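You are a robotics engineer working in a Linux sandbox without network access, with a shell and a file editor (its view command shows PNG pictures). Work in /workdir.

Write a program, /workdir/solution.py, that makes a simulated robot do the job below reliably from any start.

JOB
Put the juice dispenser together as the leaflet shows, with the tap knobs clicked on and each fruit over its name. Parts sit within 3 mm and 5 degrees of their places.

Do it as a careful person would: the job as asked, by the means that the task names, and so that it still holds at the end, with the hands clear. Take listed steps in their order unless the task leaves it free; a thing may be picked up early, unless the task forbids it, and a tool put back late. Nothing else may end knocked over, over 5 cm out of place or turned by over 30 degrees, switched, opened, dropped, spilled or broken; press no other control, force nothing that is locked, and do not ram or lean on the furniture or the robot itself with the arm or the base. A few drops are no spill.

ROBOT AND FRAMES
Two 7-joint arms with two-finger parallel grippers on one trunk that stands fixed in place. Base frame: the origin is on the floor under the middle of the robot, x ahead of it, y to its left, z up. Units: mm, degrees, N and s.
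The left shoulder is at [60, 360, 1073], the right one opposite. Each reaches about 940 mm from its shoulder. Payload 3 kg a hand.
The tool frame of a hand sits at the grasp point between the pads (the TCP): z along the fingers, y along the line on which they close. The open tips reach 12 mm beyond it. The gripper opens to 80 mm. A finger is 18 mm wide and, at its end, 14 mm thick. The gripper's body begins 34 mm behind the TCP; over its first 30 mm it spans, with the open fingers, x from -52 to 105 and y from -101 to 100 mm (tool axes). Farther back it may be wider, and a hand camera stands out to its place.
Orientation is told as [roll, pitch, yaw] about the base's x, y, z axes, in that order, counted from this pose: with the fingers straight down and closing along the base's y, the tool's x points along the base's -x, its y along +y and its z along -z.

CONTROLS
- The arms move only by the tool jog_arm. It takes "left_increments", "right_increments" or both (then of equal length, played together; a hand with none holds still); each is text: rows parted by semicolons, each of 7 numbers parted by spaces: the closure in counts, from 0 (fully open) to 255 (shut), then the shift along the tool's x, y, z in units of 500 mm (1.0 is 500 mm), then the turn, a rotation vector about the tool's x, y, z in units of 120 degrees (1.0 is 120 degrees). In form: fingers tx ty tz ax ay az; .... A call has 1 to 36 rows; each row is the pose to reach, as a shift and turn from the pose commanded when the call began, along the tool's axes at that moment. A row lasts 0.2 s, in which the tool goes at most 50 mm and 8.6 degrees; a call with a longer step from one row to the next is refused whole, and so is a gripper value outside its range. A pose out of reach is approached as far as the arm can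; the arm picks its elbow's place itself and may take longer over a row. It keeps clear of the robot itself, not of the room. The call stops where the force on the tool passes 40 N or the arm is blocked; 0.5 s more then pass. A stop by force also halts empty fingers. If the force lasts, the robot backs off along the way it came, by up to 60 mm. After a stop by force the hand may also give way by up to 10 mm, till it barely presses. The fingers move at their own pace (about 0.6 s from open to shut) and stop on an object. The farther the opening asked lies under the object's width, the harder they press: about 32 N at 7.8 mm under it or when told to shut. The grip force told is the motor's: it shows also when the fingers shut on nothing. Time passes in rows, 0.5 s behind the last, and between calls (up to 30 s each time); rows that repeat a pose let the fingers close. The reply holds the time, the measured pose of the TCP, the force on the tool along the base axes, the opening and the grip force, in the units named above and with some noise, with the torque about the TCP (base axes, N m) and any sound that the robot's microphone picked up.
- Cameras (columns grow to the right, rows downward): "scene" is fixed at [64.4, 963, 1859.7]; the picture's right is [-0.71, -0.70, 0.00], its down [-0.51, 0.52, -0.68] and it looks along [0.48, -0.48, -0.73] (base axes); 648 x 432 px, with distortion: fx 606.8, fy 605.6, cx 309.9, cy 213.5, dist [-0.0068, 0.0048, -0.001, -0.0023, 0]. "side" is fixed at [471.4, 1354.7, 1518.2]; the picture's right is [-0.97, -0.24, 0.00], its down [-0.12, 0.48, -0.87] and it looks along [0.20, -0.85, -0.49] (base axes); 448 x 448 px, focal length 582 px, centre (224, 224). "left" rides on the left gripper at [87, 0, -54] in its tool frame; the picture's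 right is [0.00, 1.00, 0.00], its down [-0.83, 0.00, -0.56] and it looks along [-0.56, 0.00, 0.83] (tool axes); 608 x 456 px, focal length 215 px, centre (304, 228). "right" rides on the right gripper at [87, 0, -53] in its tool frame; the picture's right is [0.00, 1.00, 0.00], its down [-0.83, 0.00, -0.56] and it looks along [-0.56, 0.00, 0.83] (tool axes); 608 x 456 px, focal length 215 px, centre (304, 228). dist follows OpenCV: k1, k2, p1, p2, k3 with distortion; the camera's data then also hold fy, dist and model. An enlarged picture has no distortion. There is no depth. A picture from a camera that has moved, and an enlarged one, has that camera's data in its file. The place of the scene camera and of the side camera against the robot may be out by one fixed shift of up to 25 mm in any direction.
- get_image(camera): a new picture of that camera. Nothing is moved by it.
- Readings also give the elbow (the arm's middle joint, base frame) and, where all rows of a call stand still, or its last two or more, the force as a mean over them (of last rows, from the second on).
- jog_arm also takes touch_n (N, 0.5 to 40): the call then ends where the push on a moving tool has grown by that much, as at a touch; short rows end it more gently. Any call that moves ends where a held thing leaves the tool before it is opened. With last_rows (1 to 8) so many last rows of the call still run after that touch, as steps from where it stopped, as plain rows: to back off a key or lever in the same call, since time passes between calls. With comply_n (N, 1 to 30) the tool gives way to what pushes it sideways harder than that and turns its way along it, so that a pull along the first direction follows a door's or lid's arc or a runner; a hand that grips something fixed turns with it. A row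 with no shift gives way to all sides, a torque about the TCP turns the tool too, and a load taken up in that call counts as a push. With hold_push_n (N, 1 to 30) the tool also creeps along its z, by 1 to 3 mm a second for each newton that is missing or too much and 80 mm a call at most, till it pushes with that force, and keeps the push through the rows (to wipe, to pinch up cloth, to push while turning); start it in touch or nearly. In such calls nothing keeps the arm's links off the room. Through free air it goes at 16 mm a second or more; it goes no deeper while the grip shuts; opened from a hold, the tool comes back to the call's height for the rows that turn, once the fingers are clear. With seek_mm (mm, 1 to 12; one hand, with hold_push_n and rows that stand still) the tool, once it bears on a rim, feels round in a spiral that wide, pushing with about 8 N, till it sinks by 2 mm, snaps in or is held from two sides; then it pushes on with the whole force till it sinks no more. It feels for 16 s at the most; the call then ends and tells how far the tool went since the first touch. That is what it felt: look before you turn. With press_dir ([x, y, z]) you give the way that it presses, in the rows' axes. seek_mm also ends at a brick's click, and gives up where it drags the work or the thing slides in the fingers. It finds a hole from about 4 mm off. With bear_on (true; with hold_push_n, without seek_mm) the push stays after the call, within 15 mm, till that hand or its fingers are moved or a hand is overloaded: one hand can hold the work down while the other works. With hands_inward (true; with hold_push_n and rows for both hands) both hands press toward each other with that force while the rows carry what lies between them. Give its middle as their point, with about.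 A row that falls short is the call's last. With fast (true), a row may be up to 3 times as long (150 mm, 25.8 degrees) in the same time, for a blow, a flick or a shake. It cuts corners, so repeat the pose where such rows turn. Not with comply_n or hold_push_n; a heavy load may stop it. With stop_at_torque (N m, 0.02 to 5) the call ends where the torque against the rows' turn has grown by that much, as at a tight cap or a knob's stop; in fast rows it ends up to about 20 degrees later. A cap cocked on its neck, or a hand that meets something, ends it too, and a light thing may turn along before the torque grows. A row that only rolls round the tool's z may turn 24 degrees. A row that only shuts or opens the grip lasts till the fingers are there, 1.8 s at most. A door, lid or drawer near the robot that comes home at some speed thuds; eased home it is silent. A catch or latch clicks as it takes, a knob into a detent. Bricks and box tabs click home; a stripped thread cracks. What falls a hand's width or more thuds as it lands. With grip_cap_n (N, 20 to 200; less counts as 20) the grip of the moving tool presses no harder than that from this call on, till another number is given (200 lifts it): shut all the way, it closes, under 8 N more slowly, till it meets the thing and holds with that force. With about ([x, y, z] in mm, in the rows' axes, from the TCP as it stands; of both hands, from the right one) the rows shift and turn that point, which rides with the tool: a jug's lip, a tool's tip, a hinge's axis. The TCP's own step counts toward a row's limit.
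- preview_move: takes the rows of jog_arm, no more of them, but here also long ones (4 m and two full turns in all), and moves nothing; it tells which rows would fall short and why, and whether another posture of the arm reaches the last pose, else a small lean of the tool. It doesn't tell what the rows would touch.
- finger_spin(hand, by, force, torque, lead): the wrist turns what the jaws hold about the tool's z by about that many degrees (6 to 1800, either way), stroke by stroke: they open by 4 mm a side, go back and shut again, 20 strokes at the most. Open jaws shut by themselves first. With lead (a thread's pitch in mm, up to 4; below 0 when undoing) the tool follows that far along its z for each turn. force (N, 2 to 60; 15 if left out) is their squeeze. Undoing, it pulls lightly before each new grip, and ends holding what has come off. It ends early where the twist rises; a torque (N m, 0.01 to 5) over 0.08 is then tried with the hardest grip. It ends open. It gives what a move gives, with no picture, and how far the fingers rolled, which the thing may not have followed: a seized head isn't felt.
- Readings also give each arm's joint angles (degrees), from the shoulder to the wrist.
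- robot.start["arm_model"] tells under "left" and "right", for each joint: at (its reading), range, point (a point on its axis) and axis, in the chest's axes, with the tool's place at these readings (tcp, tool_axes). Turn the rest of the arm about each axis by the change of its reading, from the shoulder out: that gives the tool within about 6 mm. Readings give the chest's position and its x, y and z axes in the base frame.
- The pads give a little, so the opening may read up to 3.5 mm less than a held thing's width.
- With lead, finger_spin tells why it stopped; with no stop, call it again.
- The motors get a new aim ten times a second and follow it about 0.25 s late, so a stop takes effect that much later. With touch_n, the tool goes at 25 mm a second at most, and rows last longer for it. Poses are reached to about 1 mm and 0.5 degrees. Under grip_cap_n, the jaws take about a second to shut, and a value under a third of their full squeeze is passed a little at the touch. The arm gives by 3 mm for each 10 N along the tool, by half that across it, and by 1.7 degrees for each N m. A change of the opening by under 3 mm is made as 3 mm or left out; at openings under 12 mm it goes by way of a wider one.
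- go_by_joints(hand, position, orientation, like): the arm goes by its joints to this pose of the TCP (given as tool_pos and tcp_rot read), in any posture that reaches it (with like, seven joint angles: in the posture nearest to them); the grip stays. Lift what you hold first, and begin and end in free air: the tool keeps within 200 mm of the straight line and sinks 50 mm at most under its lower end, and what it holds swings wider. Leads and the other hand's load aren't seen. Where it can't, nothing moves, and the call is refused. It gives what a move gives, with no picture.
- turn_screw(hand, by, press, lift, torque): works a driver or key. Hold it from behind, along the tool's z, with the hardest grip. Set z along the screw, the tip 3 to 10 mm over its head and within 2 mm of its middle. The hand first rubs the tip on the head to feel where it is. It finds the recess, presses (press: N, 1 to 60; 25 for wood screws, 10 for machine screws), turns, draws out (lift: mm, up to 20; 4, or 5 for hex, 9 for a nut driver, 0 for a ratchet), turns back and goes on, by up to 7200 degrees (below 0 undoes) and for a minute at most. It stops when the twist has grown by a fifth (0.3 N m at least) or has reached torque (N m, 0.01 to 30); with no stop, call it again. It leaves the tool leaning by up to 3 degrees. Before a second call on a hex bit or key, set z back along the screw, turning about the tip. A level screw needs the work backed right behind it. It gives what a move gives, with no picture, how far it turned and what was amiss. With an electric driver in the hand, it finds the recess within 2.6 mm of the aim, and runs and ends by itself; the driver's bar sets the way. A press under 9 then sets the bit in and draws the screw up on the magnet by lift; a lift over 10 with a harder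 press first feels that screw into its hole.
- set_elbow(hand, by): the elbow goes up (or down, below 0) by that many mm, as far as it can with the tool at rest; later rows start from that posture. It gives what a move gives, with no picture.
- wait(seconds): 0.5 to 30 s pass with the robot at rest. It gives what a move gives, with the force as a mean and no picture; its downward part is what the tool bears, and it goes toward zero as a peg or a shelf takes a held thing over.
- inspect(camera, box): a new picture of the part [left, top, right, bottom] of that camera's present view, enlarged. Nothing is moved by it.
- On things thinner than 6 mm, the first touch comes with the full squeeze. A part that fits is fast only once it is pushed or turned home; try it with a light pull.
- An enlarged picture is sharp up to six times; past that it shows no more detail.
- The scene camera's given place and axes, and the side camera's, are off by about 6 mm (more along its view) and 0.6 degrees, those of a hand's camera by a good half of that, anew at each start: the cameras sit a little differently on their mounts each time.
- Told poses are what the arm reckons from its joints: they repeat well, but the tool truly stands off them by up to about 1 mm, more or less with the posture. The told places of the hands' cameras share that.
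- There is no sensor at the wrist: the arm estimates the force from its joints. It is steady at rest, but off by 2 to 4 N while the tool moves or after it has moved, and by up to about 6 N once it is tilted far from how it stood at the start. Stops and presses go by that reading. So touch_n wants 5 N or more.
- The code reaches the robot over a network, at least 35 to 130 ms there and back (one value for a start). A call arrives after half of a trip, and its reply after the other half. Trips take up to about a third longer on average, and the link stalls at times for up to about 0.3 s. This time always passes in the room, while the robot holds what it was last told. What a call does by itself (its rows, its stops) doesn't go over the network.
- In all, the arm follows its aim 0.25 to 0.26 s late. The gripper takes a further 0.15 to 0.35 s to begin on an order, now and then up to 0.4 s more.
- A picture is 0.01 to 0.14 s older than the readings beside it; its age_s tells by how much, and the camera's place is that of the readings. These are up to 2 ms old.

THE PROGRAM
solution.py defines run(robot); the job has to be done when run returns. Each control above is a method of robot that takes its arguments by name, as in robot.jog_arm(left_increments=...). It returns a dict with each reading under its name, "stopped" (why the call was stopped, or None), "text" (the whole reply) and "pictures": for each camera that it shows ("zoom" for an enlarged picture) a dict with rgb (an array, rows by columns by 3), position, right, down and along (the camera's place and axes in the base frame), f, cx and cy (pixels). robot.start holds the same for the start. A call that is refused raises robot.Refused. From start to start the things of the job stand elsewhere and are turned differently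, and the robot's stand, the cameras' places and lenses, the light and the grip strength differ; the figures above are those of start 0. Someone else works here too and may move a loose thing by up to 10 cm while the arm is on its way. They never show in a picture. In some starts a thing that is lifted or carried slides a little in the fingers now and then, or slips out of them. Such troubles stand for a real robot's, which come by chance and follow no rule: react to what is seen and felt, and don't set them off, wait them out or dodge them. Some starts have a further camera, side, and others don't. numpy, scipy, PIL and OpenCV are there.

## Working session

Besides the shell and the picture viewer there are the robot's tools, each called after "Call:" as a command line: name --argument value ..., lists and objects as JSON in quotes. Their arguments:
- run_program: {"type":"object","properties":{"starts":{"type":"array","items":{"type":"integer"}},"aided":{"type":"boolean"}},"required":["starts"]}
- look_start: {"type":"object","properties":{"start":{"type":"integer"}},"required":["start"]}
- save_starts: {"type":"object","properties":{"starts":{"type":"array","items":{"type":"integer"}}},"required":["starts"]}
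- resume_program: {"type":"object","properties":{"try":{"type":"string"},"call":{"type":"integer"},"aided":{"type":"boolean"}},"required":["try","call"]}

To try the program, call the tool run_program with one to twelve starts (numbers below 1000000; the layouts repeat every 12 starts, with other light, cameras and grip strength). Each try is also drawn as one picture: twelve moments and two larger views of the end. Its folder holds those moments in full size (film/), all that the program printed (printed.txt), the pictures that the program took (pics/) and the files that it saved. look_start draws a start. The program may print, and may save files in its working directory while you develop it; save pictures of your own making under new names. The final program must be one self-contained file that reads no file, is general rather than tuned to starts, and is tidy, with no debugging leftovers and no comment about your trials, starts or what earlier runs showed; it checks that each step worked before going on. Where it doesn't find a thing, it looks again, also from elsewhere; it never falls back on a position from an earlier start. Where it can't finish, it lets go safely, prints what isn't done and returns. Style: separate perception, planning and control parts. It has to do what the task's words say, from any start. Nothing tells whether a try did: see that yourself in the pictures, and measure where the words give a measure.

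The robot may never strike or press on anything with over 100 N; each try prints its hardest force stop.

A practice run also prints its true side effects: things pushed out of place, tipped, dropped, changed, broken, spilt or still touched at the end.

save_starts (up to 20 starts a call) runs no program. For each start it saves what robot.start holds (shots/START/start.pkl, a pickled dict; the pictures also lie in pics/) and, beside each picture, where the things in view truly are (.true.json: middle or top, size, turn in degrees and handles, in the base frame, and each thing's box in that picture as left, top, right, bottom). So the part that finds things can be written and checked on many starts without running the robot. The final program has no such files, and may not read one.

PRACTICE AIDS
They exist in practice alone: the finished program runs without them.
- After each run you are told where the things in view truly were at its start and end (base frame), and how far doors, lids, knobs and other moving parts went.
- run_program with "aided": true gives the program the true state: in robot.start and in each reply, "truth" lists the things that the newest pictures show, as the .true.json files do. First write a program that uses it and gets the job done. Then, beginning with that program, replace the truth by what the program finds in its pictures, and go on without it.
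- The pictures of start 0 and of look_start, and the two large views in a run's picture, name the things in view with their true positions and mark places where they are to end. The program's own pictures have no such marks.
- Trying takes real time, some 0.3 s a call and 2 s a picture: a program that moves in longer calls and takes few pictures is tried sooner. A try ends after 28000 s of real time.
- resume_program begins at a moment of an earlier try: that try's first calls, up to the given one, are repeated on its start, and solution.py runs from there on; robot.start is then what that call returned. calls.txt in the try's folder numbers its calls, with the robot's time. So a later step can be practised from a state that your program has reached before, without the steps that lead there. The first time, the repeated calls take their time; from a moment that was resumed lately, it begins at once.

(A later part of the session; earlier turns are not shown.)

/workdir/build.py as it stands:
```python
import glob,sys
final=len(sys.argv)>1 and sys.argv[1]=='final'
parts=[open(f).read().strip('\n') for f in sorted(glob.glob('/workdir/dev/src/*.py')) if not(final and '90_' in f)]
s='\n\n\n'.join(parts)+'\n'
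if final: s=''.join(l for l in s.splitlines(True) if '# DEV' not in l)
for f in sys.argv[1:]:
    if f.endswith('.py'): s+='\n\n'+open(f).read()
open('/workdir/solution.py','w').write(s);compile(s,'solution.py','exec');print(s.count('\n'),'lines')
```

```bash
cd /workdir && sed -n 420,470p dev/src/70_job.py; cat dev/src/60_control.py dev/src/90_dev.py; head -5 runs/031_start53/calls.txt | cut -c1-250; grep -ci click runs/031_start*/calls.txt
```

```text
        arm.go(raised(access.stance, gap + 24))
        if arm.lower(access.stance[2] + gap) > 2.5:
            raise Trouble("the fingers met something on their way")
        at_rest = arm.force[2]
        self.grip(arm, thing, hold)
        home = self.push_home(arm, access.stance[2], at_rest)
        self.let_go(arm, access.opening)
        return self.verify(arm, kind, seat, shown, home)

    def verify(self, arm, kind, seat, shown, felt_home):
        """Note where a part stands on its seat, which this arm sees at the pose shown; True if it is home."""
        corners = to_world(seat, kind.shape.corners(15))
        gap = self.scene.gap(arm.look(np.vstack([corners, corners + kind.tight / 2 * UP])), kind, shown)
        log("  left d", gap, truth_error(kind, seat))  # DEV
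        if gap is None:
            raise Trouble("it does not show in its place")
        home = felt_home and gap < 3.5
        self.scene.regain(Thing(kind, seat if home else shifted(shown, gap * UP), fixed=home))
        return home

    @staticmethod
    def let_go(arm, opening):
        arm.set_jaws(opening)
        arm.load = None
        arm.follow([raised(arm.stance, 15), raised(arm.stance, 55)], 16)

    def free_hand(self, arm):
        """Put a held part back where it was taken, and rise clear of whatever is near the fingers."""
        if arm.load:
            origin = arm.load.origin
            self.travel(arm, raised(origin, 45))
            arm.go(raised(origin, 40))
            arm.lower(origin[2] - 1)
        elif self.scene is None or Relief(self.scene).depth(to_world(arm.pose, hand_points(20)), 24) < -60:
            return
        self.let_go(arm, min(max(arm.width + 12, arm.opening), FULL_OPENING))


def run(robot):
    robot = Recorder(robot)  # DEV
    job = Job(robot)
    robot.job = job  # DEV
    try:
        job.run()
    except (Stuck, *job.troubles) as trouble:
        print(f"Stopped: {trouble}.")
        print("Not done:", ", ".join(kind.name for kind, _ in job.steps) or "the last look at the dispenser")
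    finally:
        job.finish()
# ======================================================================================
# Control
# ======================================================================================


class Trouble(Exception):
    """A step did not work; the job takes stock and tries it again."""


class Knock(Trouble):
    """An arm ran into something on its way."""


class Stuck(Exception):
    """The job cannot be finished."""


class Arm:
    """One arm with its gripper and camera. The correction takes its told poses into the scene's frame."""

    ZERO_AXES = np.diag([-1.0, 1.0, -1.0])
    STIFFNESS = 1.7
    ROWS_PER_CALL = 22

    def __init__(self, robot, name, side):
        self.robot, self.name, self.side = robot, name, side
        self.camera, self.correction = Camera(), np.eye(4)
        self.opening, self.load = FULL_OPENING, None
        self.read(robot.start)
        self.aim = self.pose

    def read(self, reply):
        axes = turn("xyz", reply[f"{self.name}_tcp_rot"]) @ self.ZERO_AXES
        self.told = make_pose(reply[f"{self.name}_tool_pos"], axes)
        self.force = np.array(reply[f"{self.name}_ft_force"], float)
        self.width, self.joints = reply[f"{self.name}_width"], reply[f"{self.name}_joint angles"]

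    @property
    def pose(self):
        return self.correction @ self.told

    @property
    def stance(self):
        return stance_of(self.pose, self.side)

    @property
    def load_pose(self):
        return self.pose @ self.load.grip

    @property
    def contorted(self):
        return abs(self.joints[2]) > 60 or abs(self.joints[4]) > 110

    def rows(self, poses, origin):
        steps = [difference(pose, origin, origin) for pose in poses]
        for before, step in zip(steps, steps[1:]):
            if np.linalg.norm(step[3:] - before[3:]) > np.pi:
                step[3:] -= 2 * np.pi * unit(step[3:])
        closure = 255 * (1 - self.opening / FULL_OPENING)
        rows = [np.r_[closure, step[:3] / 500, np.degrees(step[3:]) / 120] for step in steps]
        return {f"{self.name}_increments": ";".join(" ".join(f"{x:.6f}" for x in row) for row in rows)}

    def jog(self, poses, **options):
        """Play one row for each pose; give the reply."""
        reply = self.robot.jog_arm(**self.rows(poses, self.aim), **options)
        self.read(reply)
        self.aim = self.pose if reply["stopped"] else poses[-1]
        if "left the tool" in (reply["stopped"] or ""):
            self.load = None
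            raise Trouble("it slipped out of the fingers")
        return reply

    def can_follow(self, *legs):
        """Whether the arm keeps within its reach along these lists of stances."""
        stances = [stance for leg in legs for stance in leg[::-(len(leg) // 16 + 1)][::-1]]
        return "fall short" not in self.robot.preview_move(**self.rows(map(tool_pose, stances), self.pose))["text"]

    def untwist(self):
        """At the resting place, undo a swing of the elbow or a flip of the wrist."""
        if max(abs(self.joints[2]), abs(self.joints[4])) > 35:
            log("  untwist", np.round(self.joints))  # DEV
            angles = Rotation.from_matrix(self.told[:3, :3] @ self.ZERO_AXES).as_euler("xyz", degrees=True)
            plain = [*REST_JOINTS, float(self.side * self.stance[3] + REST_JOINTS[0] - 180)]
            self.read(self.robot.go_by_joints(hand=self.name, position=self.told[:3, 3].tolist(),
                                              orientation=angles.tolist(), like=plain))
            self.aim = self.pose
            log("  ->", np.round(self.joints))  # DEV

    def follow(self, stances, pace=40):
        """Move through free air by way of the stances, at up to pace mm a row."""
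        path = [self.stance]
        path[0][3] = stances[0][3] + wrap(path[0][3] - stances[0][3])
        for stance in stances:
            change = np.abs(stance - path[-1])
            count = int(max(np.linalg.norm(change[:3]) / pace, (np.hypot(*change[3:5]) + change[5]) / 7.8)) + 1
            path.extend(np.linspace(path[-1], stance, count + 1)[1:])
        self.aim = self.pose
        for first in range(1, len(path), self.ROWS_PER_CALL):
            stopped = self.jog([tool_pose(stance) for stance in path[first:first + self.ROWS_PER_CALL]])["stopped"]
            if stopped:
                raise Knock(f"the {self.name} arm was stopped on its way")
            if np.linalg.norm(difference(self.pose, self.aim, self.aim) / [8, 8, 8, 0.1, 0.1, 0.1]) > 1:
                self.aim = self.pose
                raise Trouble(f"the {self.name} arm does not reach there")

    def go(self, stance, pace=25):
        """Move straight to a stance and take out what the arm falls short of it."""
        for _ in range(3):
            miss = difference(self.pose, tool_pose(stance), self.pose)
            if np.linalg.norm(miss[:3]) < 0.45 and np.linalg.norm(miss[3:]) < np.radians(0.3):
                return
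            self.follow([stance, stance], pace)
        if np.linalg.norm(self.stance[:3] - stance[:3]) > 2.5:
            raise Trouble(f"the {self.name} arm does not reach there")

    def shift(self, offset, pace, **options):
        """Move the aim by an offset, keeping whatever push the tool already has."""
        count = int(np.linalg.norm(offset) / pace) + 1
        shares = [*np.arange(1, count + 1) / count, 1, 1]
        return self.jog([shifted(self.aim, share * np.asarray(offset)) for share in shares], **options)

    def wriggle(self, drop, angle):
        """Lower the aim while twisting the load to and fro about the vertical."""
        shares = np.linspace(0, 1, 4 * int(angle // 8) + 5)[1:]
        angles = np.interp(shares, [0, 0.25, 0.75, 1], [0, angle, -angle, 0])
        rows = [shifted(spun(self.aim, self.load_pose[:3, 3], a), -s * drop * UP) for s, a in zip(shares, angles)]
        return self.jog(rows + rows[-1:])

    def feel_along(self, poses):
        """Move slowly through the poses, resting at each; False if the tool meets something."""
        rows = []
        for start, end in zip([self.aim, *poses], poses):
            rows += [nudged(start, share * difference(end, start, start), start) for share in (0.35, 0.7, 1, 1)]
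        return not self.jog(rows, touch_n=9)["stopped"]

    def lower(self, level, pace=5):
        """Go down to a level, or until the tool touches something; give the height that is left."""
        self.shift((level - self.aim[2, 3]) * UP, pace, touch_n=7)
        return self.pose[2, 3] - level

    def press(self, level, beyond, force, at_rest):
        """Push the load down to a level and a little beyond, up to a force; True if something snapped.

        Twisting it while it is short of the level lets a tight part slide under a lighter push.
        """
        last_gap = np.inf
        for _ in range(40):
            push, gap = self.force[2] - at_rest, self.pose[2, 3] - level
            log("    push", np.round(self.pose[:3, 3], 1), np.round(self.force - at_rest * UP), self.width)  # DEV
            twist = self.load.kind.twist if gap > 1.5 else 0
            if gap < -beyond or (push >= force - 2 and (not twist or gap > last_gap - 0.4)):
                break
            drop = np.clip(min((force - push) / self.STIFFNESS, gap + beyond + 1), 0, 5)
            reply, last_gap = self.wriggle(drop, twist), gap
            if "snap" in reply["text"] or "click" in reply["text"]:
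                return True
            if reply["stopped"]:
                break
        return False

    def relax(self):
        """Take the push off the tool where it stands."""
        self.shift(self.pose[:3, 3] - self.aim[:3, 3], 8)

    def set_jaws(self, opening):
        """Open or close the jaws; a soft part that gives way is wrongly told to have left them."""
        self.opening = opening
        for _ in range(3):
            with contextlib.suppress(Trouble):
                self.jog([self.aim] * 3)
                break

    def look(self, points=None):
        """A view from the hand's camera: all of it, or enlarged around the points."""
        if points is None:
            picture = self.robot.get_image(camera=self.name)["pictures"][self.name]
        else:
            box = zoom_box(to_local(self.pose @ self.camera.mount, points))
            picture = self.robot.inspect(camera=self.name, box=box)["pictures"]["zoom"]
        view = View(picture, self.camera, self.told[:3, 3], self.width)
        view.tool = self.correction @ view.tool
        note_view(view)  # DEV
        return view
import pickle, time
np.set_printoptions(precision=2, suppress=True, linewidth=190)
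REC = None


def log(*a):
    if REC:
        print(f"{REC.t:6.0f}", *a, file=REC.file)


def brief(pose, ref):
    d = difference(pose, ref, make_pose(ref[:3, 3]))
    return "d" + str(np.round(d[:3], 1)) + " r" + str(np.round(np.degrees(d[3:]), 1))


def truth_error(kind, pose, fresh=None):
    """truth minus pose"""
    key = {"lime": "topper", "mango": "topper"}.get(kind.name, kind.name.split()[-1])
    pts = to_world(pose, kind.shape.skin(3.))
    mid = to_world(pose, kind.shape.middle)
    c = [t for t in (REC and REC.truth or []) if t["name"].endswith(key)]
    if not c:
        return ""
    t = min(c, key=lambda t: np.linalg.norm(np.array(t["centre"]) - mid))
    if np.linalg.norm(np.array(t["centre"])[:2] - mid[:2]) > 120 and key in ("topper", "piston"):
        return ""
    return f"| truth {np.round(np.r_[t['centre'][:2] - mid[:2], t['foot_top_z'][0] - pts[:, 2].min()], 1)} tilt {t['tilt']} yaw {t['yaw']}"


def note_view(view):
    if not REC:
        return
    j = REC.job
    d = dict(tool=view.tool, mount=view.camera.mount, grey=view.camera.grey, opening=view.opening, picture=REC.picture,
             things=[(t.kind.name, t.pose, t.fixed) for t in j.scene.things] if j.scene else [],
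             held=next(((a.load.kind.name, a.load.grip) for a in j.arms.values() if a.load), None), truth=REC.truth)
    pickle.dump(d, REC.views)
    REC.views.flush()
    log("  #", REC.count)
    REC.count += 1


class Recorder:
    def __init__(self, robot):
        global REC
        REC = self
        self.robot, self.start, self.Refused = robot, robot.start, robot.Refused
        self.file = open("log.txt", "w", buffering=1)
        self.views = open("views.pkl", "wb")
        self.t, self.count, self.truth = 0, 0, None

    def __getattr__(self, name):
        def call(**kw):
            r = getattr(self.robot, name)(**kw)
            self.t = r.get("time", self.t)
            self.truth = r.get("truth") or self.truth
            for k, p in (r.get("pictures") or {}).items():
                self.picture = dict(p, rgb=cv2.imencode(".png", p["rgb"])[1])
            if name == "jog_arm":
                extra = [l for l in r["text"].split("\n") if not l.startswith(("left_", "right_", "chest", "time", "stops so", "left joints", "right joints"))]
                if extra or r["stopped"]:
                    log("    !", str(r["stopped"])[:100], str(extra)[:200])
            if name == "preview_move" and "fall short" in r["text"]:
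                log("    preview:", r["text"][:260].replace("\n", " "))
            return r
        return call
1 3.2 s jog_arm
2 4.7 s jog_arm
3 4.8 s get_image
4 6.1 s jog_arm
5 6.2 s inspect
runs/031_start48/calls.txt:0
runs/031_start49/calls.txt:0
runs/031_start50/calls.txt:0
runs/031_start51/calls.txt:0
runs/031_start52/calls.txt:0
runs/031_start53/calls.txt:0
runs/031_start54/calls.txt:0
runs/031_start55/calls.txt:0
runs/031_start56/calls.txt:0
runs/031_start57/calls.txt:0
runs/031_start58/calls.txt:0
runs/031_start59/calls.txt:0
```

```bash
cd /workdir && cat dev/src/40_finding.py
```

```text
# ======================================================================================
# Perception: calibration and finding things
# ======================================================================================


def blobs(mask, count):
    """Centres of the largest patches of a mask."""
    closed = cv2.morphologyEx(mask.astype(np.uint8), cv2.MORPH_CLOSE, np.ones((3, 3), np.uint8))
    contours, _ = cv2.findContours(closed, cv2.RETR_EXTERNAL, cv2.CHAIN_APPROX_SIMPLE)
    moments = sorted((cv2.moments(cv2.convexHull(c)) for c in contours), key=lambda m: -m["m00"])
    return [np.array([m["m10"], m["m01"]]) / m["m00"] for m in moments[:count] if m["m00"] > 30]


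def fit_base(view, guess):
    pose = scan(view, BASE.shape, guess, [20, 20, 0, 0, 0, 0])
    for reach in (8, 2):
        pose = fit([view], BASE.shape, pose, [20, 20, 20, 1, 1, 3], reach)
    return pose, Outline(view, BASE.shape, pose).support()


def find_base(view):
    """The base's pose and the side (+1: left) of its mango label, or None; found by its two labels."""
    for mango, lime in itertools.product(blobs(view.mask("orange"), 2), blobs(view.mask("green"), 2)):
        ends = view.on_level([mango, lime], view.eye[2] - 1) - view.eye
        ends *= 2 * STATION / np.linalg.norm(ends[0] - ends[1])
        inward = np.cross(ends[0] - ends[1], UP)
        side = int(np.sign(inward @ ends[0]))
        axes = turn("z", azimuth(side * inward))
        origin = view.eye + ends.mean(0) - axes @ [LABEL_MIDDLE[0], 0, LABEL_MIDDLE[1]]
        pose, support = fit_base(view, make_pose(origin, axes))
        if support > 0.55:
            return make_pose(pose[:3, 3], turn("z", azimuth(pose[:3, 0]))), side
    return None


def calibrate(camera, base_views, pad_views, guess):
    """Set a camera's mount and grey from views of the base and of its own pads; give the base's pose."""
    fits = [(view, *fit_base(view, guess)) for view in base_views]
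    sightings = [(view.tool, inverse(view.pose) @ pose) for view, pose, support in fits if support > 0.55]
    if len(sightings) < 3:
        return None
    frame = guess @ make_pose(BASE.shape.middle)
    noise = np.r_[[0.4] * 3, [np.radians(0.1)] * 3]

    def solve(freedom):
        start = camera.mount

        def unpack(x):
            return nudged(start, x[:6], np.eye(4)), nudged(guess, np.r_[x[6:9], 0, 0, x[9]], frame)

        def errors(x):
            mount, base = unpack(x)
            misses = [difference(tool @ mount @ seen, base, frame) / noise for tool, seen in sightings]
            return np.r_[np.ravel(misses), x[:3] / freedom]

        camera.mount, base = unpack(least_squares(errors, np.zeros(10), x_scale="jac").x)
        return base

    solve(freedom=10.0)
    tool = pad_views[0].tool
    for reach in (3, 1):
        pads = fit(pad_views, PADS, tool, [3, 3, 3, 0, 0, 0], reach, frame=tool)
        camera.mount = shifted(camera.mount, -to_local(tool, pads[:3, 3]))
    if min(Outline(view, PADS, view.tool).support() for view in pad_views) < 0.6:
        return None
    base = solve(freedom=0.01)
    sole = to_world(base, lattice(np.linspace(-150, -100, 6), np.linspace(-25, 25, 6), [6]))
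    camera.grey = np.median(sample(base_views[0].rgb, [base_views[0].project(sole)])[0], axis=0)
    return base


@lru_cache(maxsize=None)
def probes(kind):
    """A few points in the body of a thing, at which its colour is looked for."""
    points = []
    for solid in kind.shape.solids:
        inner = lattice(*np.linspace(solid.low, solid.high, 24)[1:-1].T)
        depth = -solid.distance(inner)
        inner = inner[(depth > min(1.5, 0.6 * depth.max())) & (inner[:, 2] > kind.stand)]
        count = max(60 // len(kind.shape.solids), 6)
        points.append(np.random.default_rng(0).choice(inner, count))
    return np.vstack(points)


def likeness(view, kind, pose, blockers):
    """How well (0 to 1) a thing at this pose agrees with the picture, and how much of it is in sight."""
    points = to_world(pose, probes(kind))
    points = points[view.covers(view.project(points)) & ~view.hidden(points, blockers)]
    if len(points) < 5:
        return 0.0, 0.0
    colour = sample(view.mask(kind.colour), [view.project(points)]).mean()
    outline = Outline(view, kind.shape, pose, blockers)
    return outline.support() * min(1.0, colour / (0.2 if kind is PISTON and tilt(pose) > 20 else 0.55)), outline.shown


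def settle(view, kind, guess, blockers, reach):
    """The pose near a guess at which a resting thing shows in the picture."""
    turnable = Outline(view, TAP, guess, blockers).shown > 0.6 if kind is BOWL else kind.period > 0
    turnable |= 20 < tilt(guess) < 170
    frame = make_pose(to_world(guess, [0, 0, kind.shape.middle[2]]))
    starts = [scan(view, shape, guess, [reach, reach, 0, 0, 0, 14 * turnable], blockers, frame)
              for shape in ([kind.shape, GRID_FRAME] if kind is GRID else [kind.shape])]
    poses = [fit([view], kind.shape, pose, [5, 5, 0, 0, 0, 10 * turnable], 2, blockers) for pose in [*starts, guess]]
    return max(poses, key=lambda pose: Outline(view, kind.shape, pose, blockers).support())


def centred(grip, hold):
    """A part's pose in the tool frame once the closing jaws have pushed it to their middle."""
    aside = to_world(grip, [0, 0, hold.tip + PAD_HALF_WIDTH])[1]
    return grip if hold.rough else shifted(grip, [0, np.sign(aside) * hold.aside - aside, 0])


def find_in_hand(view, load, width):
    """The held part's pose in the tool frame, or None; it can slide and turn between the pads."""
    shape, frame = load.kind.shape, view.tool @ make_pose([0, 0, PAD_MIDDLE])
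    if load.kind.soft:
        shape = Squashed(shape, load.grip[1, :3], width / load.hold.width)
    peg_hidden = load.kind in FRUITS and shape.hides(-UP[None], to_local(load.grip, view.camera.mount[:3, 3]), 0)[0]
    swing, best, best_support = 0 if peg_hidden else 20, None, 0.15
    for across, along, pivot in ((0, 0.5, 0), (0, 10, swing), (8, 10, swing)):
        pose = scan(view, shape, view.tool @ load.grip, [across, 0, along, 0, pivot, 0], frame=frame)
        pose = fit([view], shape, pose, [0.1 + across / 4, 0.1, 2, 0.2, 0.3 + pivot / 5, 0.2], 1.5, frame=frame)
        support = Outline(view, shape, pose).support()
        log("    hand", round(support, 2), brief(inverse(view.tool) @ pose, load.grip))  # DEV
        if support > best_support + 0.1:
            best, best_support = inverse(view.tool) @ pose, support
    return best


def blank_out(mask, view, things, glass=False):
    """Clear a mask where the hand or these things show; their glass counts only if asked for."""
    for shape, pose in [(jaws_shape(view.opening), view.tool), *((thing.kind.shape, thing.pose) for thing in things)]:
        for solid in shape.solids:
            if solid.opaque or glass:
                pixels = np.clip(view.project(to_world(pose, solid.skin(15))), -2e4, 2e4)
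                cv2.fillConvexPoly(mask, cv2.convexHull(pixels.round().astype(np.int32)), 0)
    return mask


def free_mask(view, kind, things):
    """Pixels of a thing's colour that are not accounted for by the hand or by known things."""
    rivals = [thing for thing in things if kind.colour not in VIVID or thing.kind is kind]
    return blank_out(view.mask(kind.colour), view, rivals, glass=kind.colour == "white")


def colour_seeds(view, kind, rest, mask, count):
    """Poses at which a thing resting that way would cover a patch of its colour."""
    middle = to_world(rest, kind.shape.middle)
    scale = view.focal / max(view.eye[2] - middle[2], 100.0)
    around = cv2.blur(mask, (int(1.6 * kind.shape.span * scale) | 1,) * 2)
    step = max(1, int(scale * max(2.0, kind.shape.span / 30)))
    pixels = np.argwhere(around[::step, ::step] > 0.03)[:, ::-1] * step
    places = view.on_level(pixels, middle[2])
    near = np.linalg.norm(places - view.eye, axis=1) < 600
    pixels, places = pixels[near][:32000], places[near][:32000]
    if not len(pixels):
        return []
    period = kind.period if abs(rest[2, 2]) > 0.99 else 360
    turns = [make_pose(axes=turn("z", yaw)) @ shifted(rest, -middle) for yaw in np.arange(0, max(period, 1), 12)]
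    cover = np.array([sample(mask, view.project(places[:, None] + to_world(pose, probes(kind)))).mean(1)
                      for pose in turns])
    merit = np.where(cover.max(0) > 0.4, cover.max(0) - 0.7 * around[pixels[:, 1], pixels[:, 0]], 0)
    seeds = []
    while len(seeds) < count and merit.max() > 0.25:
        best = merit.argmax()
        seeds.append(shifted(turns[cover[:, best].argmax()], places[best]))
        merit[np.linalg.norm(places - places[best], axis=1) < 0.5 * kind.shape.span] = 0
    return seeds


def circle_centres(view, radius, level, count):
    """The likeliest centres of level circles of this radius and height, by the votes of all edges."""
    pixels = np.argwhere(np.linalg.norm(view.grain, axis=2) > 0.3)[:, ::-1]
    angles = np.radians(azimuth(view.grain[pixels[:, 1], pixels[:, 0]].T)) / 2
    points = view.on_level(pixels, level)
    along = unit(view.on_level(pixels + np.c_[-np.sin(angles), np.cos(angles)], level) - points)
    spokes, bins = radius * np.cross(along, UP), np.arange(-450, 451, 3)
    votes = np.histogram2d(*(np.vstack([points + spokes, points - spokes]) - view.eye).T[:2], bins)[0]
    votes = cv2.GaussianBlur(votes, (0, 0), 1.5) - cv2.GaussianBlur(votes, (0, 0), 5)
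    peaks = sorted(np.argwhere(votes == cv2.dilate(votes, np.ones((9, 9)))), key=lambda peak: -votes[tuple(peak)])
    return [view.eye[:2] + bins[peak] + 1.5 for peak in peaks[:count]]


def tap_shows(view, pose):
    """Whether a bowl that stands at about this pose has its tap there."""
    outline = Outline(view, TAP, fit([view], TAP, pose, [2, 2, 0, 0, 0, 0], 2))
    return outline.support() * outline.shown > 0.6


def tap_turns(view, pose):
    """A standing bowl's pose, turned about its axis to wherever a tap shows."""
    turns = [pose @ make_pose(axes=turn("z", yaw)) for yaw in range(0, 360, 30)]
    turns = [scan(view, TAP, pose, [4, 0, 0, 0, 0, 16], frame=pose) for pose in turns]
    return [pose for pose in turns if tap_shows(view, pose)]


class Sketches:
    """Coarse pictures of a thing in all attitudes to the eye: its edges, and its body against its surround."""

    CELLS, RANGE, STEP = 30, 350.0, 15

    def __init__(self, kind):
        self.kind, shape = kind, kind.shape
        self.cell = 2 * np.linalg.norm(shape.skin(3) - shape.middle, axis=1).max() / (self.CELLS - 5)
        attitudes, sketches = [], []
        for lean in range(90 if kind.two_way else 0, 181, self.STEP):
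            spins = max(round(kind.period / self.STEP * np.sin(np.radians(lean))), 1)
            for axes in turn("zy", lattice(np.arange(spins) * kind.period / spins, [lean])):
                pose = make_pose(self.RANGE * UP - axes @ shape.middle, axes)
                rows = shape.outline(to_local(pose, np.zeros(3)), self.cell / 2)
                for roll in turn("z", np.arange(0, 360, self.STEP)[:, None]):
                    attitudes.append(roll @ axes)
                    sketches.append(self.draw(make_pose(axes=roll) @ pose, rows))
        self.attitudes, self.sketches = np.array(attitudes), np.array(sketches, np.float32)

    def draw(self, pose, rows):
        def cells(points):
            points = to_world(pose, points)
            return points[:, :2] / points[:, 2:] * self.RANGE / self.cell + self.CELLS / 2

        sketch = np.zeros((self.CELLS, self.CELLS, 3))
        places = cells(rows[:, :3])
        angles = 2 * np.radians(azimuth((cells(rows[:, :3] + 0.05 * rows[:, 3:6]) - places).T) + 90)
        grain = (0.2 + 0.3 * rows[:, 6:]) * np.c_[np.cos(angles), np.sin(angles), 0 * angles]
        np.add.at(sketch, tuple(places.astype(int).T), grain)
        sketch /= np.maximum(np.linalg.norm(sketch, axis=2, keepdims=True), 1)
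        sketch /= 0.7 * self.CELLS * np.linalg.norm(cv2.GaussianBlur(sketch, (0, 0), 1.0))
        body = np.zeros((self.CELLS, self.CELLS))
        body[tuple(cells(self.kind.shape.skin(0.8 * self.cell)).astype(int).T)] = 1
        surround = cv2.dilate(body, np.ones((5, 5))) - body
        sketch[..., 2] = (0.3 if self.kind.colour in PALE else 0.8) * (body / body.sum() - surround / surround.sum())
        return sketch.ravel()

    def features(self, view, things, scale):
        """Edge directions that no known thing accounts for, and the sought colour, as one image.

        A pale thing stands out by its white where there are such edges, or where nothing known stands.
        """
        grain, blur = blank_out(view.grain.copy(), view, []), 0.75 * self.cell * scale
        for thing in things:
            outline = Outline(view, thing.kind.shape, thing.pose, [(BASE.shape, things[0].pose)])
            strokes = outline.pixels[:, None] + outline.normals[:, None, ::-1] * [[4, -4], [-4, 4]]
            cv2.polylines(grain, strokes.round().astype(np.int32), False, (0, 0), int(3 + 2 * scale))
        if self.kind.colour in PALE:
            busy = np.minimum(4 * cv2.GaussianBlur(np.linalg.norm(grain, axis=2), (0, 0), blur), 2)
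            colour = view.mask("white") * np.maximum(busy, blank_out(np.full_like(busy, 0.7), view, things, glass=True))
        else:
            twins = [thing for thing in things if thing.kind is self.kind]
            colour = blank_out(view.mask(self.kind.colour), view, twins)
        grain = cv2.GaussianBlur(grain, (0, 0), blur)
        return np.dstack([grain / (np.linalg.norm(grain, axis=2, keepdims=True) + 0.2), colour])

    def match(self, view, features, points):
        """The merit of each attitude with the middle at each point, and the axes of the sight line to each point."""
        sights = unit(points - view.eye)
        downs = unit(np.cross(sights, view.pose[:3, 0]))
        frames = np.stack([np.cross(downs, sights), downs, sights], 1)
        offsets = self.cell * (lattice(*[np.arange(self.CELLS) + 0.5] * 2) - self.CELLS / 2)
        merits = []
        for some in np.array_split(np.arange(len(points)), len(points) // 500 + 1):
            patches = sample(features, view.project(points[some, None] + offsets @ frames[some, :2]))
            merits.append(patches.reshape(len(some), -1) @ self.sketches.T)
        return np.vstack(merits), frames

    def suspects(self, view, surface, things, count):
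        """The likeliest places for a fallen thing's middle, over the points of the surface on which it may lie."""
        shape, scale = self.kind.shape, view.scale(surface.mean(0))
        features = self.features(view, things, scale)
        signs = cv2.blur(np.abs(features), (int(shape.span * scale) | 1,) * 2)
        signs = (signs[..., 2] > 0.06) & (signs[..., :2].sum(2) > 0.1)
        points = surface + UP * (min(shape.high - shape.low) + shape.span) / 5
        depths = to_local(things[0].pose, points)[:, 0]
        points = points[view.covers(view.project(points)) & (depths > TABLE_FRONT) & (depths < TABLE_BACK)]
        points = points[signs[tuple(view.project(points).round().astype(int).T[::-1])]]
        points = points[~view.hidden(points, [(BASE.shape, things[0].pose)])]
        merits = self.match(view, features, points)[0].max(1) if len(points) else np.zeros(1)
        suspects = []
        while len(suspects) < count and merits.max() > 0.15:
            log("  suspect", round(merits.max(), 2), np.round(points[merits.argmax()]))  # DEV
            self.last = getattr(self, "last", []) + [round(float(merits.max()), 2)]  # DEV
            suspects.append(points[merits.argmax()])
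            asides = np.linalg.norm(np.cross(points - view.eye, unit(suspects[-1] - view.eye)), axis=1)
            merits[asides < 0.75 * shape.span] = 0
        return suspects

    def poses(self, view, middle, things, count):
        """A few unlike poses near a point at which the thing agrees best with the picture."""
        ticks = self.cell * np.arange(-6, 7)
        points = middle + lattice(ticks, ticks) @ view.pose[:3, :2].T
        points = np.vstack([view.eye + share * (points - view.eye) for share in (0.92, 1, 1.08)])
        merits, frames = self.match(view, self.features(view, things, view.scale(middle)), points)
        places, merits, poses = merits.argmax(0), merits.max(0), []
        for _ in range(count):
            best = merits.argmax()
            axes = frames[places[best]].T @ self.attitudes[best]
            poses.append(make_pose(points[places[best]] - axes @ self.kind.shape.middle, axes))
            merits -= 0.08 * (self.attitudes[:, :, 2] @ self.attitudes[best, :, 2] > 0.9)
            merits[best] = -np.inf
        return poses


def fit_fallen(views, kind, guesses, blockers):
    """Draw rough poses from the first view onto the edges of both; give those that agree with both, best first."""
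    shape, rated = kind.shape, []
    for pose in guesses:
        middle = to_world(pose, shape.middle)
        sight = make_pose(middle, Rotation.align_vectors([middle - views[0].eye], [UP])[0].as_matrix())
        pose = scan(views[1], shape, pose, [0, 0, 20 + shape.span / 3, 0, 0, 0], blockers, sight)
        for reach in (2 + shape.span / 12, 1 + shape.span / 30, 1):
            pose = fit(views, shape, pose, [5, 5, 5, 8, 8, 8], reach, blockers)
        outlines = [Outline(view, shape, pose, blockers) for view in views]
        rated.append((sum((outline.hits() - 0.2 - 0.2 * outline.outer).sum() for outline in outlines), pose))
    return [pose for _, pose in sorted(rated, key=lambda rating: -rating[0])]


class Scene:
    """What stands where. The base sets the table's level and the places of the parts.

    A part is astray from when the jaws close on it until it is seen at rest again. A thing that
    no longer shows where it stood is unseen, and counts as an obstacle there until it is found.
    """

    FOUND = {BEARING: 0.8, PADDLE: 0.56}

    def __init__(self, base_pose):
        self.base = base_pose
        self.table = base_pose[2, 3]
        self.things = [Thing(BASE, base_pose, fixed=True)]
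        self.astray, self.unseen = [], []

    def seat(self, kind, station):
        return self.base @ make_pose(np.add(kind.seat, [0, station * STATION, 0]))

    def of(self, kind):
        return [thing for thing in self.things if thing.kind is kind]

    def loose(self, kind):
        return [thing for thing in self.of(kind) if not thing.fixed]

    def missing(self):
        return [kind for kind in SEARCH_ORDER if len(self.of(kind)) + self.astray.count(kind) < kind.count]

    def blockers(self, near, but=None):
        return [(thing.kind.shape, thing.pose) for thing in self.things if thing is not but
                and np.linalg.norm(thing.middle[:2] - near[:2]) < 60 + thing.kind.shape.span]

    def track(self, view, thing, reach):
        """Bring a thing's pose up to date; False if the picture shows that it has gone."""
        kind, blockers = thing.kind, self.blockers(thing.middle, thing)
        pose = settle(view, kind, thing.pose, blockers, reach)
        log("    likeness", kind.name, np.round(likeness(view, kind, pose, blockers), 2), brief(pose, thing.pose))  # DEV
        support = Outline(view, kind.shape, pose, blockers).support()
        if support < 0.55 and likeness(view, kind, pose, blockers)[0] < 0.42:
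            return False
        thing.pose = pose
        return True

    def take(self, thing):
        self.things.remove(thing)
        self.astray.append(thing.kind)

    def forget(self, thing):
        self.things.remove(thing)
        self.unseen.append(thing)
        if thing.fallen:
            self.astray.append(thing.kind)

    def add(self, thing):
        self.things.append(thing)
        earlier = [other for other in self.unseen if other.kind is thing.kind and not thing.fixed]
        if earlier:
            self.unseen.remove(min(earlier, key=lambda other: np.linalg.norm(other.middle - thing.middle)))

    def regain(self, thing):
        self.add(thing)
        self.astray.remove(thing.kind)

    def refresh(self, view, search=True):
        """Check the loose things in a picture and look for missing ones; True if any has moved."""
        moved = False
        for thing in [thing for thing in self.things if not (thing.fixed or thing.fallen)]:
            before, blockers = thing.pose, self.blockers(thing.middle, thing)
            blockers += [(BOWL_HULL, bowl.pose) for bowl in self.of(BOWL) if bowl is not thing]
            if view.scale(thing.middle) < 1 or Outline(view, thing.kind.shape, before, blockers).shown < 0.7:
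                continue
            if not self.track(view, thing, 5):
                log("  gone", thing.kind.name, thing.middle)  # DEV
                self.forget(thing)
                moved = True
            elif np.linalg.norm(thing.pose[:3, 3] - before[:3, 3]) < 4:
                thing.pose = before
        for kind in self.missing() if search or moved else ():
            thing = self.search(view, kind, self.seeds(view, kind))
            if thing:
                self.add(thing)
        return moved

    def carrier_offset(self, view, kind, seat, held):
        """How far the part that bears a seat stands off its place, as a mean of what is seen and expected."""
        carrier = min(self.of(CARRIERS[kind]), key=lambda thing: np.linalg.norm(thing.middle - seat[:3, 3]))
        blockers = self.blockers(seat[:3, 3], carrier) + [held]
        pose = fit([view], carrier.kind.shape, carrier.pose, [1.5, 1.5, 0, 0, 0, 0], 2.5, blockers)
        return 0.7 * (pose[:3, 3] - carrier.pose[:3, 3])

    def gap(self, view, kind, seat):
        """How far above its seat a part shows, or None if it does not show there."""
        blockers = self.blockers(seat[:3, 3])
        give = 0.3 if kind.tight else 2
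        poses = [fit([view], kind.shape, shifted(seat, gap * UP), [give, give, 1, 2, 2, 0], 2, blockers)
                 for gap in range(0, kind.entry + 4 if kind.tight else 1, 4)]
        poses.append(settle(view, kind, seat, blockers, 1 + give))
        gaps = np.array([pose[2, 3] - seat[2, 3] for pose in poses]) * (kind.tight > 0)
        supports = np.array([Outline(view, kind.shape, pose, blockers).support() for pose in poses])
        log("  seat", np.round(gaps, 1), np.round(supports, 2))  # DEV
        merits = supports - 0.1 * (gaps > 3)
        return gaps[merits.argmax()] if merits.max() > 0.48 else None

    def holes(self, kind):
        """The poses at which a part of this kind can stand in a block."""
        return [block.pose @ make_pose([x, 0, kind.stand]) for block in self.of(BLOCK) for x in (-22, 22) if kind.stand]

    def seeds(self, view, kind):
        """Rough poses at which a thing of this kind may stand."""
        if kind is BOWL:
            rims = circle_centres(view, 59.3, self.table + 123.3, 4)
            return [pose for centre in rims for pose in tap_turns(view, make_pose([*centre, self.table]))]
        rest = make_pose((self.table + kind.stand) * UP)
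        return self.holes(kind) + colour_seeds(view, kind, rest, free_mask(view, kind, self.things), 4)

    def search(self, view, kind, seeds):
        """The thing of this kind that shows best near one of the seeds, if one shows well."""
        best, best_merit = None, self.FOUND.get(kind, 0.62)
        for seed in seeds:
            blockers = self.blockers(seed[:3, 3])
            if Outline(view, kind.shape, seed, blockers).shown < 0.35:
                continue
            thing = Thing(kind, settle(view, kind, seed, blockers, 4 + kind.shape.span / 12))
            merit, shown = likeness(view, kind, thing.pose, blockers)
            merit *= min(1.0, shown / (0.4 if kind.stand else 0.65))
            if merit > best_merit and not self.overlaps(thing):
                best, best_merit = thing, merit
        if best:  # DEV
            log("  found", kind.name, round(best_merit, 2), np.round(best.middle), round(tilt(best.pose)), truth_error(kind, best.pose))  # DEV
        return best

    def clearance(self, points):
        """How far points lie from the table and from all that stands on it."""
        gaps = [shape.distance(to_local(pose, points)) for shape, pose in self.blockers(points.mean(0))]
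        return np.min([points[:, 2] - self.table, *gaps], axis=0)

    def borne(self, shape, pose):
        """The pose raised or lowered a little until something bears it; None if it floats or cuts into things."""
        points = to_world(pose, shape.skin(2))
        points = points[self.clearance(points) < 8]
        if not len(points):
            return None
        lifts = np.arange(4, -5, -0.5)
        gaps = np.array([self.clearance(points + lift * UP).min() for lift in lifts])
        if gaps[0] < -3 or gaps.min() > 2:
            return None
        touching = lifts[gaps < min(gaps[0], 0) - 0.1]
        return shifted(pose, (touching[0] + 0.3) * UP) if len(touching) else pose

    def find_fallen(self, views, sketches, middle):
        """How well two views agree with the astray part near a point, however it lies, and its pose."""
        kind, blockers = sketches.kind, self.blockers(middle)
        poses = fit_fallen(views, kind, sketches.poses(views[0], middle, self.things, 14), blockers)[:4]
        if kind is BOWL:
            poses = [turned_to for pose in poses for view in views
                     for turned_to in (tap_turns(view, pose) if tilt(pose) < 30 else [pose])]
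        for pose in poses:
            ratings = [likeness(view, kind, pose, blockers) for view in views]
            merit = min(alike * min(2.5 * shown, 1) for alike, shown in ratings)
            log("    fallen", round(merit, 2), np.round(to_world(pose, kind.shape.middle)), round(tilt(pose)), truth_error(kind, pose))  # DEV
            pose = self.borne(kind.shape, pose) if merit > 0.45 else None
            if pose is not None:
                return merit, pose
        return 0.0, None

    def overlaps(self, thing):
        """Whether a thing would stand in the room that another one takes up."""
        for other in self.things:
            middle = to_local(other.pose, thing.middle)
            in_block = BLOCK in (other.kind, thing.kind) and (other.kind.stand or thing.kind.stand)
            if not in_block and other.kind.shape.distance(middle[None])[0] < 15 \
                    and np.all((middle > other.kind.shape.low) & (middle < other.kind.shape.high)):
                return True
        return False
```

```bash
cd /workdir && python3 build.py && for r in runs/028_start*; do echo -n "$r: "; awk '/=====/{k=$3} k=="knob" && /  gap/{printf "%s/%s ", $3, $4}' $r/log.txt; echo; done
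```

```text
2380 lines
runs/028_start36: 1.3/False 0.1/True 1.4/False 0.3/True 
runs/028_start37: 2.1/False 0.5/True 1.3/False -0.1/True 
runs/028_start38: 1.3/False -0.0/True 1.4/False 0.1/True 
runs/028_start39: 2.9/False -0.0/True 3.4/False -0.5/True 
runs/028_start40: 1.3/False -0.0/True 1.7/False 0.3/True 
runs/028_start41: 2.1/False 0.0/True 1.4/False -0.0/True 
runs/028_start42: 1.5/False 0.2/True 1.7/False 0.4/True 
runs/028_start43: 1.4/False 0.2/True 1.2/False 0.2/True 
runs/028_start44: 1.8/False 0.4/True 1.4/False -0.0/True 
runs/028_start45: 4.0/False 4.0/False 3.9/False 3.4/False 0.6/True 1.6/False 0.0/True 
runs/028_start46: 1.7/False 0.1/True 1.5/False 0.4/True 
runs/028_start47: 1.4/False 0.3/True 1.8/False 0.3/True 
```

Call:
run_program --starts '[53,58]' --aided true

```text
start 53: the program ran to its end; ended at 1143 s after 678 calls; force stops 0; side effects: none; picture: runs/032_start53/film.png
truly, at the start (base frame, mm): drip pan middle [633.0, 312.0, 751.0], turned -90.0 degrees; drip grid middle [611.0, 389.0, 754.0], turned -86.0 degrees; bowl seal middle [602.0, 481.0, 746.0], turned -67.0 degrees; paddle bearing middle [597.0, 568.0, 748.0], turned -98.0 degrees; dispenser bowl middle [826.0, 340.0, 802.0], turned -90.0 degrees; stirring paddle middle [711.0, 512.0, 790.0], turned -80.0 degrees; bowl lid middle [841.0, 517.0, 756.0], turned -91.0 degrees; tap piston middle [713.0, 405.0, 769.0], turned -90.0 degrees; mango topper middle [757.0, -205.0, 787.0], turned -90.0 degrees; drip pan middle [602.0, -96.0, 751.0], turned -83.0 degrees; drip grid middle [622.0, -187.0, 754.0], turned -111.0 degrees; bowl seal middle [590.0, -267.0, 746.0], turned -87.0 degrees; paddle bearing middle [610.0, -324.0, 748.0], turned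 -77.0 degrees; dispenser bowl middle [826.0, -140.0, 802.0], turned -90.0 degrees; stirring paddle middle [716.0, -314.0, 790.0], turned -68.0 degrees; bowl lid middle [894.0, -328.0, 756.0], turned -76.0 degrees
truly, at the end (base frame, mm): drip pan middle [659.0, 172.0, 757.0], turned -90.0 degrees; drip grid middle [660.0, 173.0, 764.0], turned -90.0 degrees; bowl seal middle [775.0, 172.0, 876.0], turned -66.0 degrees; paddle bearing middle [775.0, 172.0, 928.0], turned -120.0 degrees; dispenser bowl middle [751.0, 173.0, 932.0], turned -90.0 degrees; stirring paddle middle [775.0, 173.0, 939.0], turned -90.0 degrees; bowl lid middle [774.0, 173.0, 1004.0], turned -121.0 degrees; tap piston middle [680.0, 172.0, 908.0], turned -94.0 degrees; mango topper middle [775.0, 173.0, 1032.0], turned -75.0 degrees; drip pan middle [659.0, 29.0, 757.0], turned -90.0 degrees; drip grid middle [660.0, 29.0, 764.0], turned -90.0 degrees; bowl seal middle [775.0, 29.0, 876.0], turned -12.0 degrees; paddle bearing middle [775.0, 29.0, 928.0], turned -73.0 degrees; dispenser bowl middle [750.0, 28.0, 932.0], turned -90.0 degrees; stirring paddle middle [775.0, 28.0, 939.0], turned 0.0 degrees; bowl lid middle [774.0, 29.0, 1004.0], turned -45.0 degrees

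start 58: the program ran to its end; ended at 1210 s after 733 calls; force stops 0; side effects: none; picture: runs/032_start58/film.png
truly, at the start (base frame, mm): drip pan middle [635.0, 192.0, 751.0], turned -93.0 degrees; drip grid middle [631.0, 269.0, 754.0], turned -88.0 degrees; bowl seal middle [611.0, 355.0, 746.0], turned -92.0 degrees; paddle bearing middle [574.0, 436.0, 748.0], turned -58.0 degrees; dispenser bowl middle [826.0, 240.0, 802.0], turned -90.0 degrees; stirring paddle middle [704.0, 432.0, 790.0], turned -85.0 degrees; bowl lid middle [873.0, 413.0, 756.0], turned -101.0 degrees; tap piston middle [713.0, 305.0, 769.0], turned -90.0 degrees; mango topper middle [757.0, -305.0, 787.0], turned -90.0 degrees; drip pan middle [633.0, -229.0, 751.0], turned -90.0 degrees; drip grid middle [637.0, -312.0, 754.0], turned -90.0 degrees; bowl seal middle [597.0, -392.0, 746.0], turned -84.0 degrees; paddle bearing middle [674.0, -366.0, 748.0], turned -121.0 degrees; dispenser bowl middle [826.0, -240.0, 802.0], turned -90.0 degrees; stirring paddle middle [714.0, -441.0, 790.0], turned -84.0 degrees; bowl lid middle [844.0, -431.0, 756.0], turned -94.0 degrees
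truly, at the end (base frame, mm): drip pan middle [659.0, 72.0, 757.0], turned -90.0 degrees; drip grid middle [660.0, 73.0, 764.0], turned -90.0 degrees; bowl seal middle [775.0, 72.0, 876.0], turned -91.0 degrees; paddle bearing middle [775.0, 72.0, 928.0], turned -73.0 degrees; dispenser bowl middle [750.0, 72.0, 932.0], turned -90.0 degrees; stirring paddle middle [775.0, 72.0, 939.0], turned -90.0 degrees; bowl lid middle [774.0, 73.0, 1004.0], turned -115.0 degrees; tap piston middle [679.0, 71.0, 909.0], turned -89.0 degrees; mango topper middle [774.0, 73.0, 1032.0], turned -60.0 degrees; drip pan middle [661.0, -72.0, 757.0], turned -90.0 degrees; drip grid middle [660.0, -72.0, 764.0], turned -90.0 degrees; bowl seal middle [775.0, -72.0, 876.0], turned -94.0 degrees; paddle bearing middle [775.0, -72.0, 928.0], turned -132.0 degrees; dispenser bowl middle [751.0, -72.0, 932.0], turned -89.0 degrees; stirring paddle middle [775.0, -71.0, 939.0], turned -9.0 degrees; bowl lid middle [774.0, -72.0, 1004.0], turned -67.0 degrees
drip pan: it slipped out of the fingers
```

```bash
cd /workdir && for s in 53 58; do echo == $s; grep -E "base |=====|in hand|drift|above|left d|  gap|^ *[0-9]+ move" runs/032_start$s/log.txt | awk '/=====/{k=$3} /base /||k=="bowl"||k=="lid"||k=="mango"||k=="lime"||k=="knob"' | sed -E 's/\[ *-?[0-9]+\. +-?[0-9]+\. +-?[0-9]+\. +-?[0-9]+\. +-?[0-9]+\. +-?[0-9]+\. +-?[0-9]+\.\]//; s/ +/ /g' | cut -c1-130; done
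```

```text
== 53
 32 base 1 [774.66 101.56 738.86] 0.26 [179.06 173.55 166.33]
 32 base -1 [774.34 101.18 740.72] 0.31 [124.19 121.95 116.94]
 557 ===== bowl 1
 566 move 1 [848. 399. 857. 0. 22.] [ 0. 22.] 0.0 0 0 17.0
 586 in hand d[-0.2 -0.8 -0.3] r[ 0.4 -0.1 0.1] | truth [-0.6 0.7 -0. ] tilt 0 yaw -90.0
 586 drift d[-0. 0. 0.] r[0. 0. 0.]
 590 above | truth [-0.1 0.7 0.2] tilt 0 yaw -90.0
 595 gap 0.3 False
 599 left d 0.0 | truth [ 0.9 -1.3 0.2] tilt 0 yaw -90.0
 599 ===== bowl -1
 605 move -1 [ 849. -197. 857. 0. 22.] [ 0. 22.] 0.1 0 0 17.0
 624 in hand d[ 0. 0.8 -0.1] r[-0.4 -0. 0. ] | truth [ 0. -1.1 -1.2] tilt 0 yaw -89.0
 624 drift d[-0. -0. 0.] r[0. 0. 0.]
 628 above | truth [ 0.1 -1.3 -0.8] tilt 0 yaw -89.0
 634 gap 0.8 False
 637 left d 0.0 | truth [ 0.1 -1.3 0.2] tilt 0 yaw -89.0
 858 ===== knob 1
 867 move 1 [710. 285. 761. 120. -30.] [165. -30.] 4.4 0 0 41.5
 887 in hand d[ 0.1 -0. -1.1] r[ 0. 0.1 -0. ] 
 887 drift d[ 0.9 0. -0. ] r[0. 0. 0.]
 891 above 
 897 gap 1.9 False
 900 gap 0.1 True
 905 left d 0.9244586732887683 
 905 ===== knob -1
 915 move -1 [ 707. -108. 764. -90. -10.] [-165. -10.] 2.9 0 1 41.5
 935 in hand d[-0.1 -0.1 0.1] r[ 0.1 -0.1 -0. ] 
 938 in hand d[ 0. -0. -0.] r[ 0. 0. -0.] 
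 938 drift d[-0.2 -0.3 0. ] r[0. 0. 0.]
 942 above 
 945 gap 1.1 False
 948 gap -0.2 True
 952 left d -0.10292600432603649 
 952 ===== lid 1
 964 move 1 [839. 517. 774. 15. 22.] [ 0. 22.] 1.1 0 1 43.5
 986 in hand d[-0.2 -0. 0.1] r[ 0. -0.3 0. ] | truth [ 0.2 -0.2 0.5] tilt 0 yaw -105.0
 989 in hand d[-0.1 -0. 0.1] r[ 0. -0. 0.] | truth [-0.5 0.6 0.1] tilt 0 yaw -120.0
 989 drift d[-0. 0. 0.] r[0. 0. 0.]
 992 above | truth [-0.1 -0.4 0.2] tilt 0 yaw -120.0
 996 gap -0.1 False
 1001 left d -0.0 | truth [-0.1 -0.4 0.2] tilt 0 yaw -121.0
 1001 ===== lid -1
 1007 move -1 [ 894. -326. 775. 0. 38.] [30. 38.] 1.7 0 1 43.5
 1032 in hand d[-0.1 0. -0.1] r[-0. -0. -0.] | truth [ 0. -1.1 -0.6] tilt 0 yaw -45.0
 1032 drift d[-0. -0. 0.] r[0. 0. 0.]
 1036 above | truth [-0.9 -0.4 0.2] tilt 0 yaw -45.0
 1039 gap -0.0 False
 1044 left d -0.0 | truth [-0.9 -1.4 0.2] tilt 0 yaw -45.0
 1044 ===== mango 1
 1044 move -1 [ 756. -205. 797. 15. 44.] [30. 44.] 9.2 0 0 50.0
 1069 in hand d[-0. -0.1 0.2] r[ 0. -0. 0.] | truth [-0.2 -0.7 -0.2] tilt 0 yaw -75.0
 1069 drift d[ 0.4 -0. -0. ] r[0. 0. 0.]
 1073 above | truth [ 0.9 -0.4 -0.8] tilt 1 yaw -75.0
 1077 gap 0.0 False
 1082 left d 0.0 | truth [ 0.9 -0.4 0.2] tilt 0 yaw -75.0
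 1082 ===== lime -1
 1093 move 1 [755. 405. 793. 0. 22.] [-15. 22.] 0.3 0 0 48.5
 1115 in hand d[ 0.1 0. -0.7] r[0. 0.1 0. ] 
 1115 drift d[-0.8 -0.9 -0. ] r[0. 0. 0.]
 1119 above 
 1123 gap 0.5 False
 1128 left d -0.0 
== 58
 30 base 1 [774.94 1.19 739.18] 0.16 [163.4 161.63 153.94]
 30 base -1 [775.2 1.63 740.66] 0.32 [166.85 159.31 147.86]
 599 ===== bowl 1
 607 move 1 [848. 300. 857. 0. 22.] [ 0. 22.] 0.1 0 0 17.0
 628 in hand d[-0. -0.7 0.5] r[0.3 0.1 0.2] | truth [-0.7 0.5 -1.1] tilt 1 yaw -90.0
 628 drift d[ 0. 0. -0.] r[0. 0. 0.]
 631 above | truth [-0.8 -0.3 -0.9] tilt 1 yaw -90.0
 638 gap -0.3 False
 642 left d 0.0 | truth [ 0.2 -0.3 0.1] tilt 0 yaw -90.0
 642 ===== bowl -1
 649 move -1 [ 849. -298. 857. 0. 22.] [ 0. 22.] 0.1 0 0 17.0
 668 in hand d[ 0. 0.6 -0.1] r[-0.3 0.1 -0.2] | truth [ 0.4 -0.9 0.3] tilt 0 yaw -90.0
 668 drift d[ 0. 0. -0.] r[0. 0. 0.]
 672 above | truth [-0.4 -0.3 0.1] tilt 0 yaw -89.0
 677 gap 0.3 False
 681 left d 0.0 | truth [ 0.6 -1.3 0.1] tilt 0 yaw -89.0
 912 ===== knob 1
 924 move 1 [711. 201. 760. 120. -20.] [165. -20.] 2.6 0 0 41.5
 944 in hand d[ 0.1 0.1 -0.4] r[-0. -0. 0.] 
 944 drift d[-0.6 -0.2 0. ] r[0. 0. 0.]
 948 above 
 955 gap 1.2 False
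 958 gap -0.1 True
 963 left d 1.2351447891653606 
 963 ===== knob -1
 971 move -1 [ 709. -179. 761. -120. -30.] [-165. -30.] 5.3 0 0 41.5
 992 in hand d[ 0. -0.1 -0.4] r[ 0.1 -0.1 -0. ] 
 992 drift d[-0.2 -1.3 -0. ] r[0. 0. 0.]
 996 above 
 1002 gap 1.1 False
 1005 gap -0.2 True
 1010 left d 4.092726157978177e-12 
 1010 ===== lid 1
 1020 move 1 [871. 414. 775. 0. 30.] [-15. 30.] 1.1 0 1 43.5
 1044 in hand d[-0.2 -0. 0.3] r[ 0.1 -0.2 0. ] | truth [-0.9 -0.3 0.3] tilt 0 yaw -115.0
 1044 drift d[0. 0. 0.] r[0. 0. 0.]
 1047 above | truth [-0.8 -1.4 0.1] tilt 0 yaw -115.0
 1051 gap 0.1 False
 1057 left d -0.0 | truth [ 0.2 -1.4 0.1] tilt 0 yaw -115.0
 1057 ===== lid -1
 1065 move -1 [ 844. -431. 774. -15. 22.] [ 0. 22.] 1.1 0 1 43.5
 1089 in hand d[ 0. -0.1 0.2] r[ 0. -0. 0.] | truth [-1. -0.1 -0. ] tilt 0 yaw -79.0
 1091 in hand d[ 0. -0. -0.] r[ 0. -0. 0.] | truth [-0.2 -0.2 -0.1] tilt 0 yaw -64.0
 1091 drift d[0. 0. 0.] r[0. 0. 0.]
 1095 above | truth [-0.4 -0.4 0.1] tilt 0 yaw -64.0
 1102 gap -3.1 False
 1107 left d -0.0 | truth [-1.4 -0.4 0.1] tilt 0 yaw -67.0
 1107 ===== mango 1
 1107 move -1 [ 756. -305. 797. 0. 30.] [30. 30.] 2.8 0 0 50.0
 1132 in hand d[ 0. -0. -0.4] r[0. 0. 0.] | truth [-0.9 -0.3 -0.9] tilt 0 yaw -60.0
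 1132 drift d[ 0.3 -0.5 -0. ] r[0. 0. 0.]
 1133 above | truth [-0.8 -0.4 -0.9] tilt 0 yaw -60.0
 1138 gap 0.7 False
 1143 left d 0.0 | truth [-0.8 -0.4 0.1] tilt 0 yaw -60.0
 1143 ===== lime -1
 1153 move 1 [755. 306. 794. -0. 30.] [-30. 30.] 2.6 0 0 48.5
 1177 in hand d[ 0. 0.1 -0.3] r[-0. -0. -0.] 
 1177 drift d[-0.4 0.1 0. ] r[0. 0. 0.]
 1180 above 
 1186 gap -0.1 False
 1191 left d 0.0 
```

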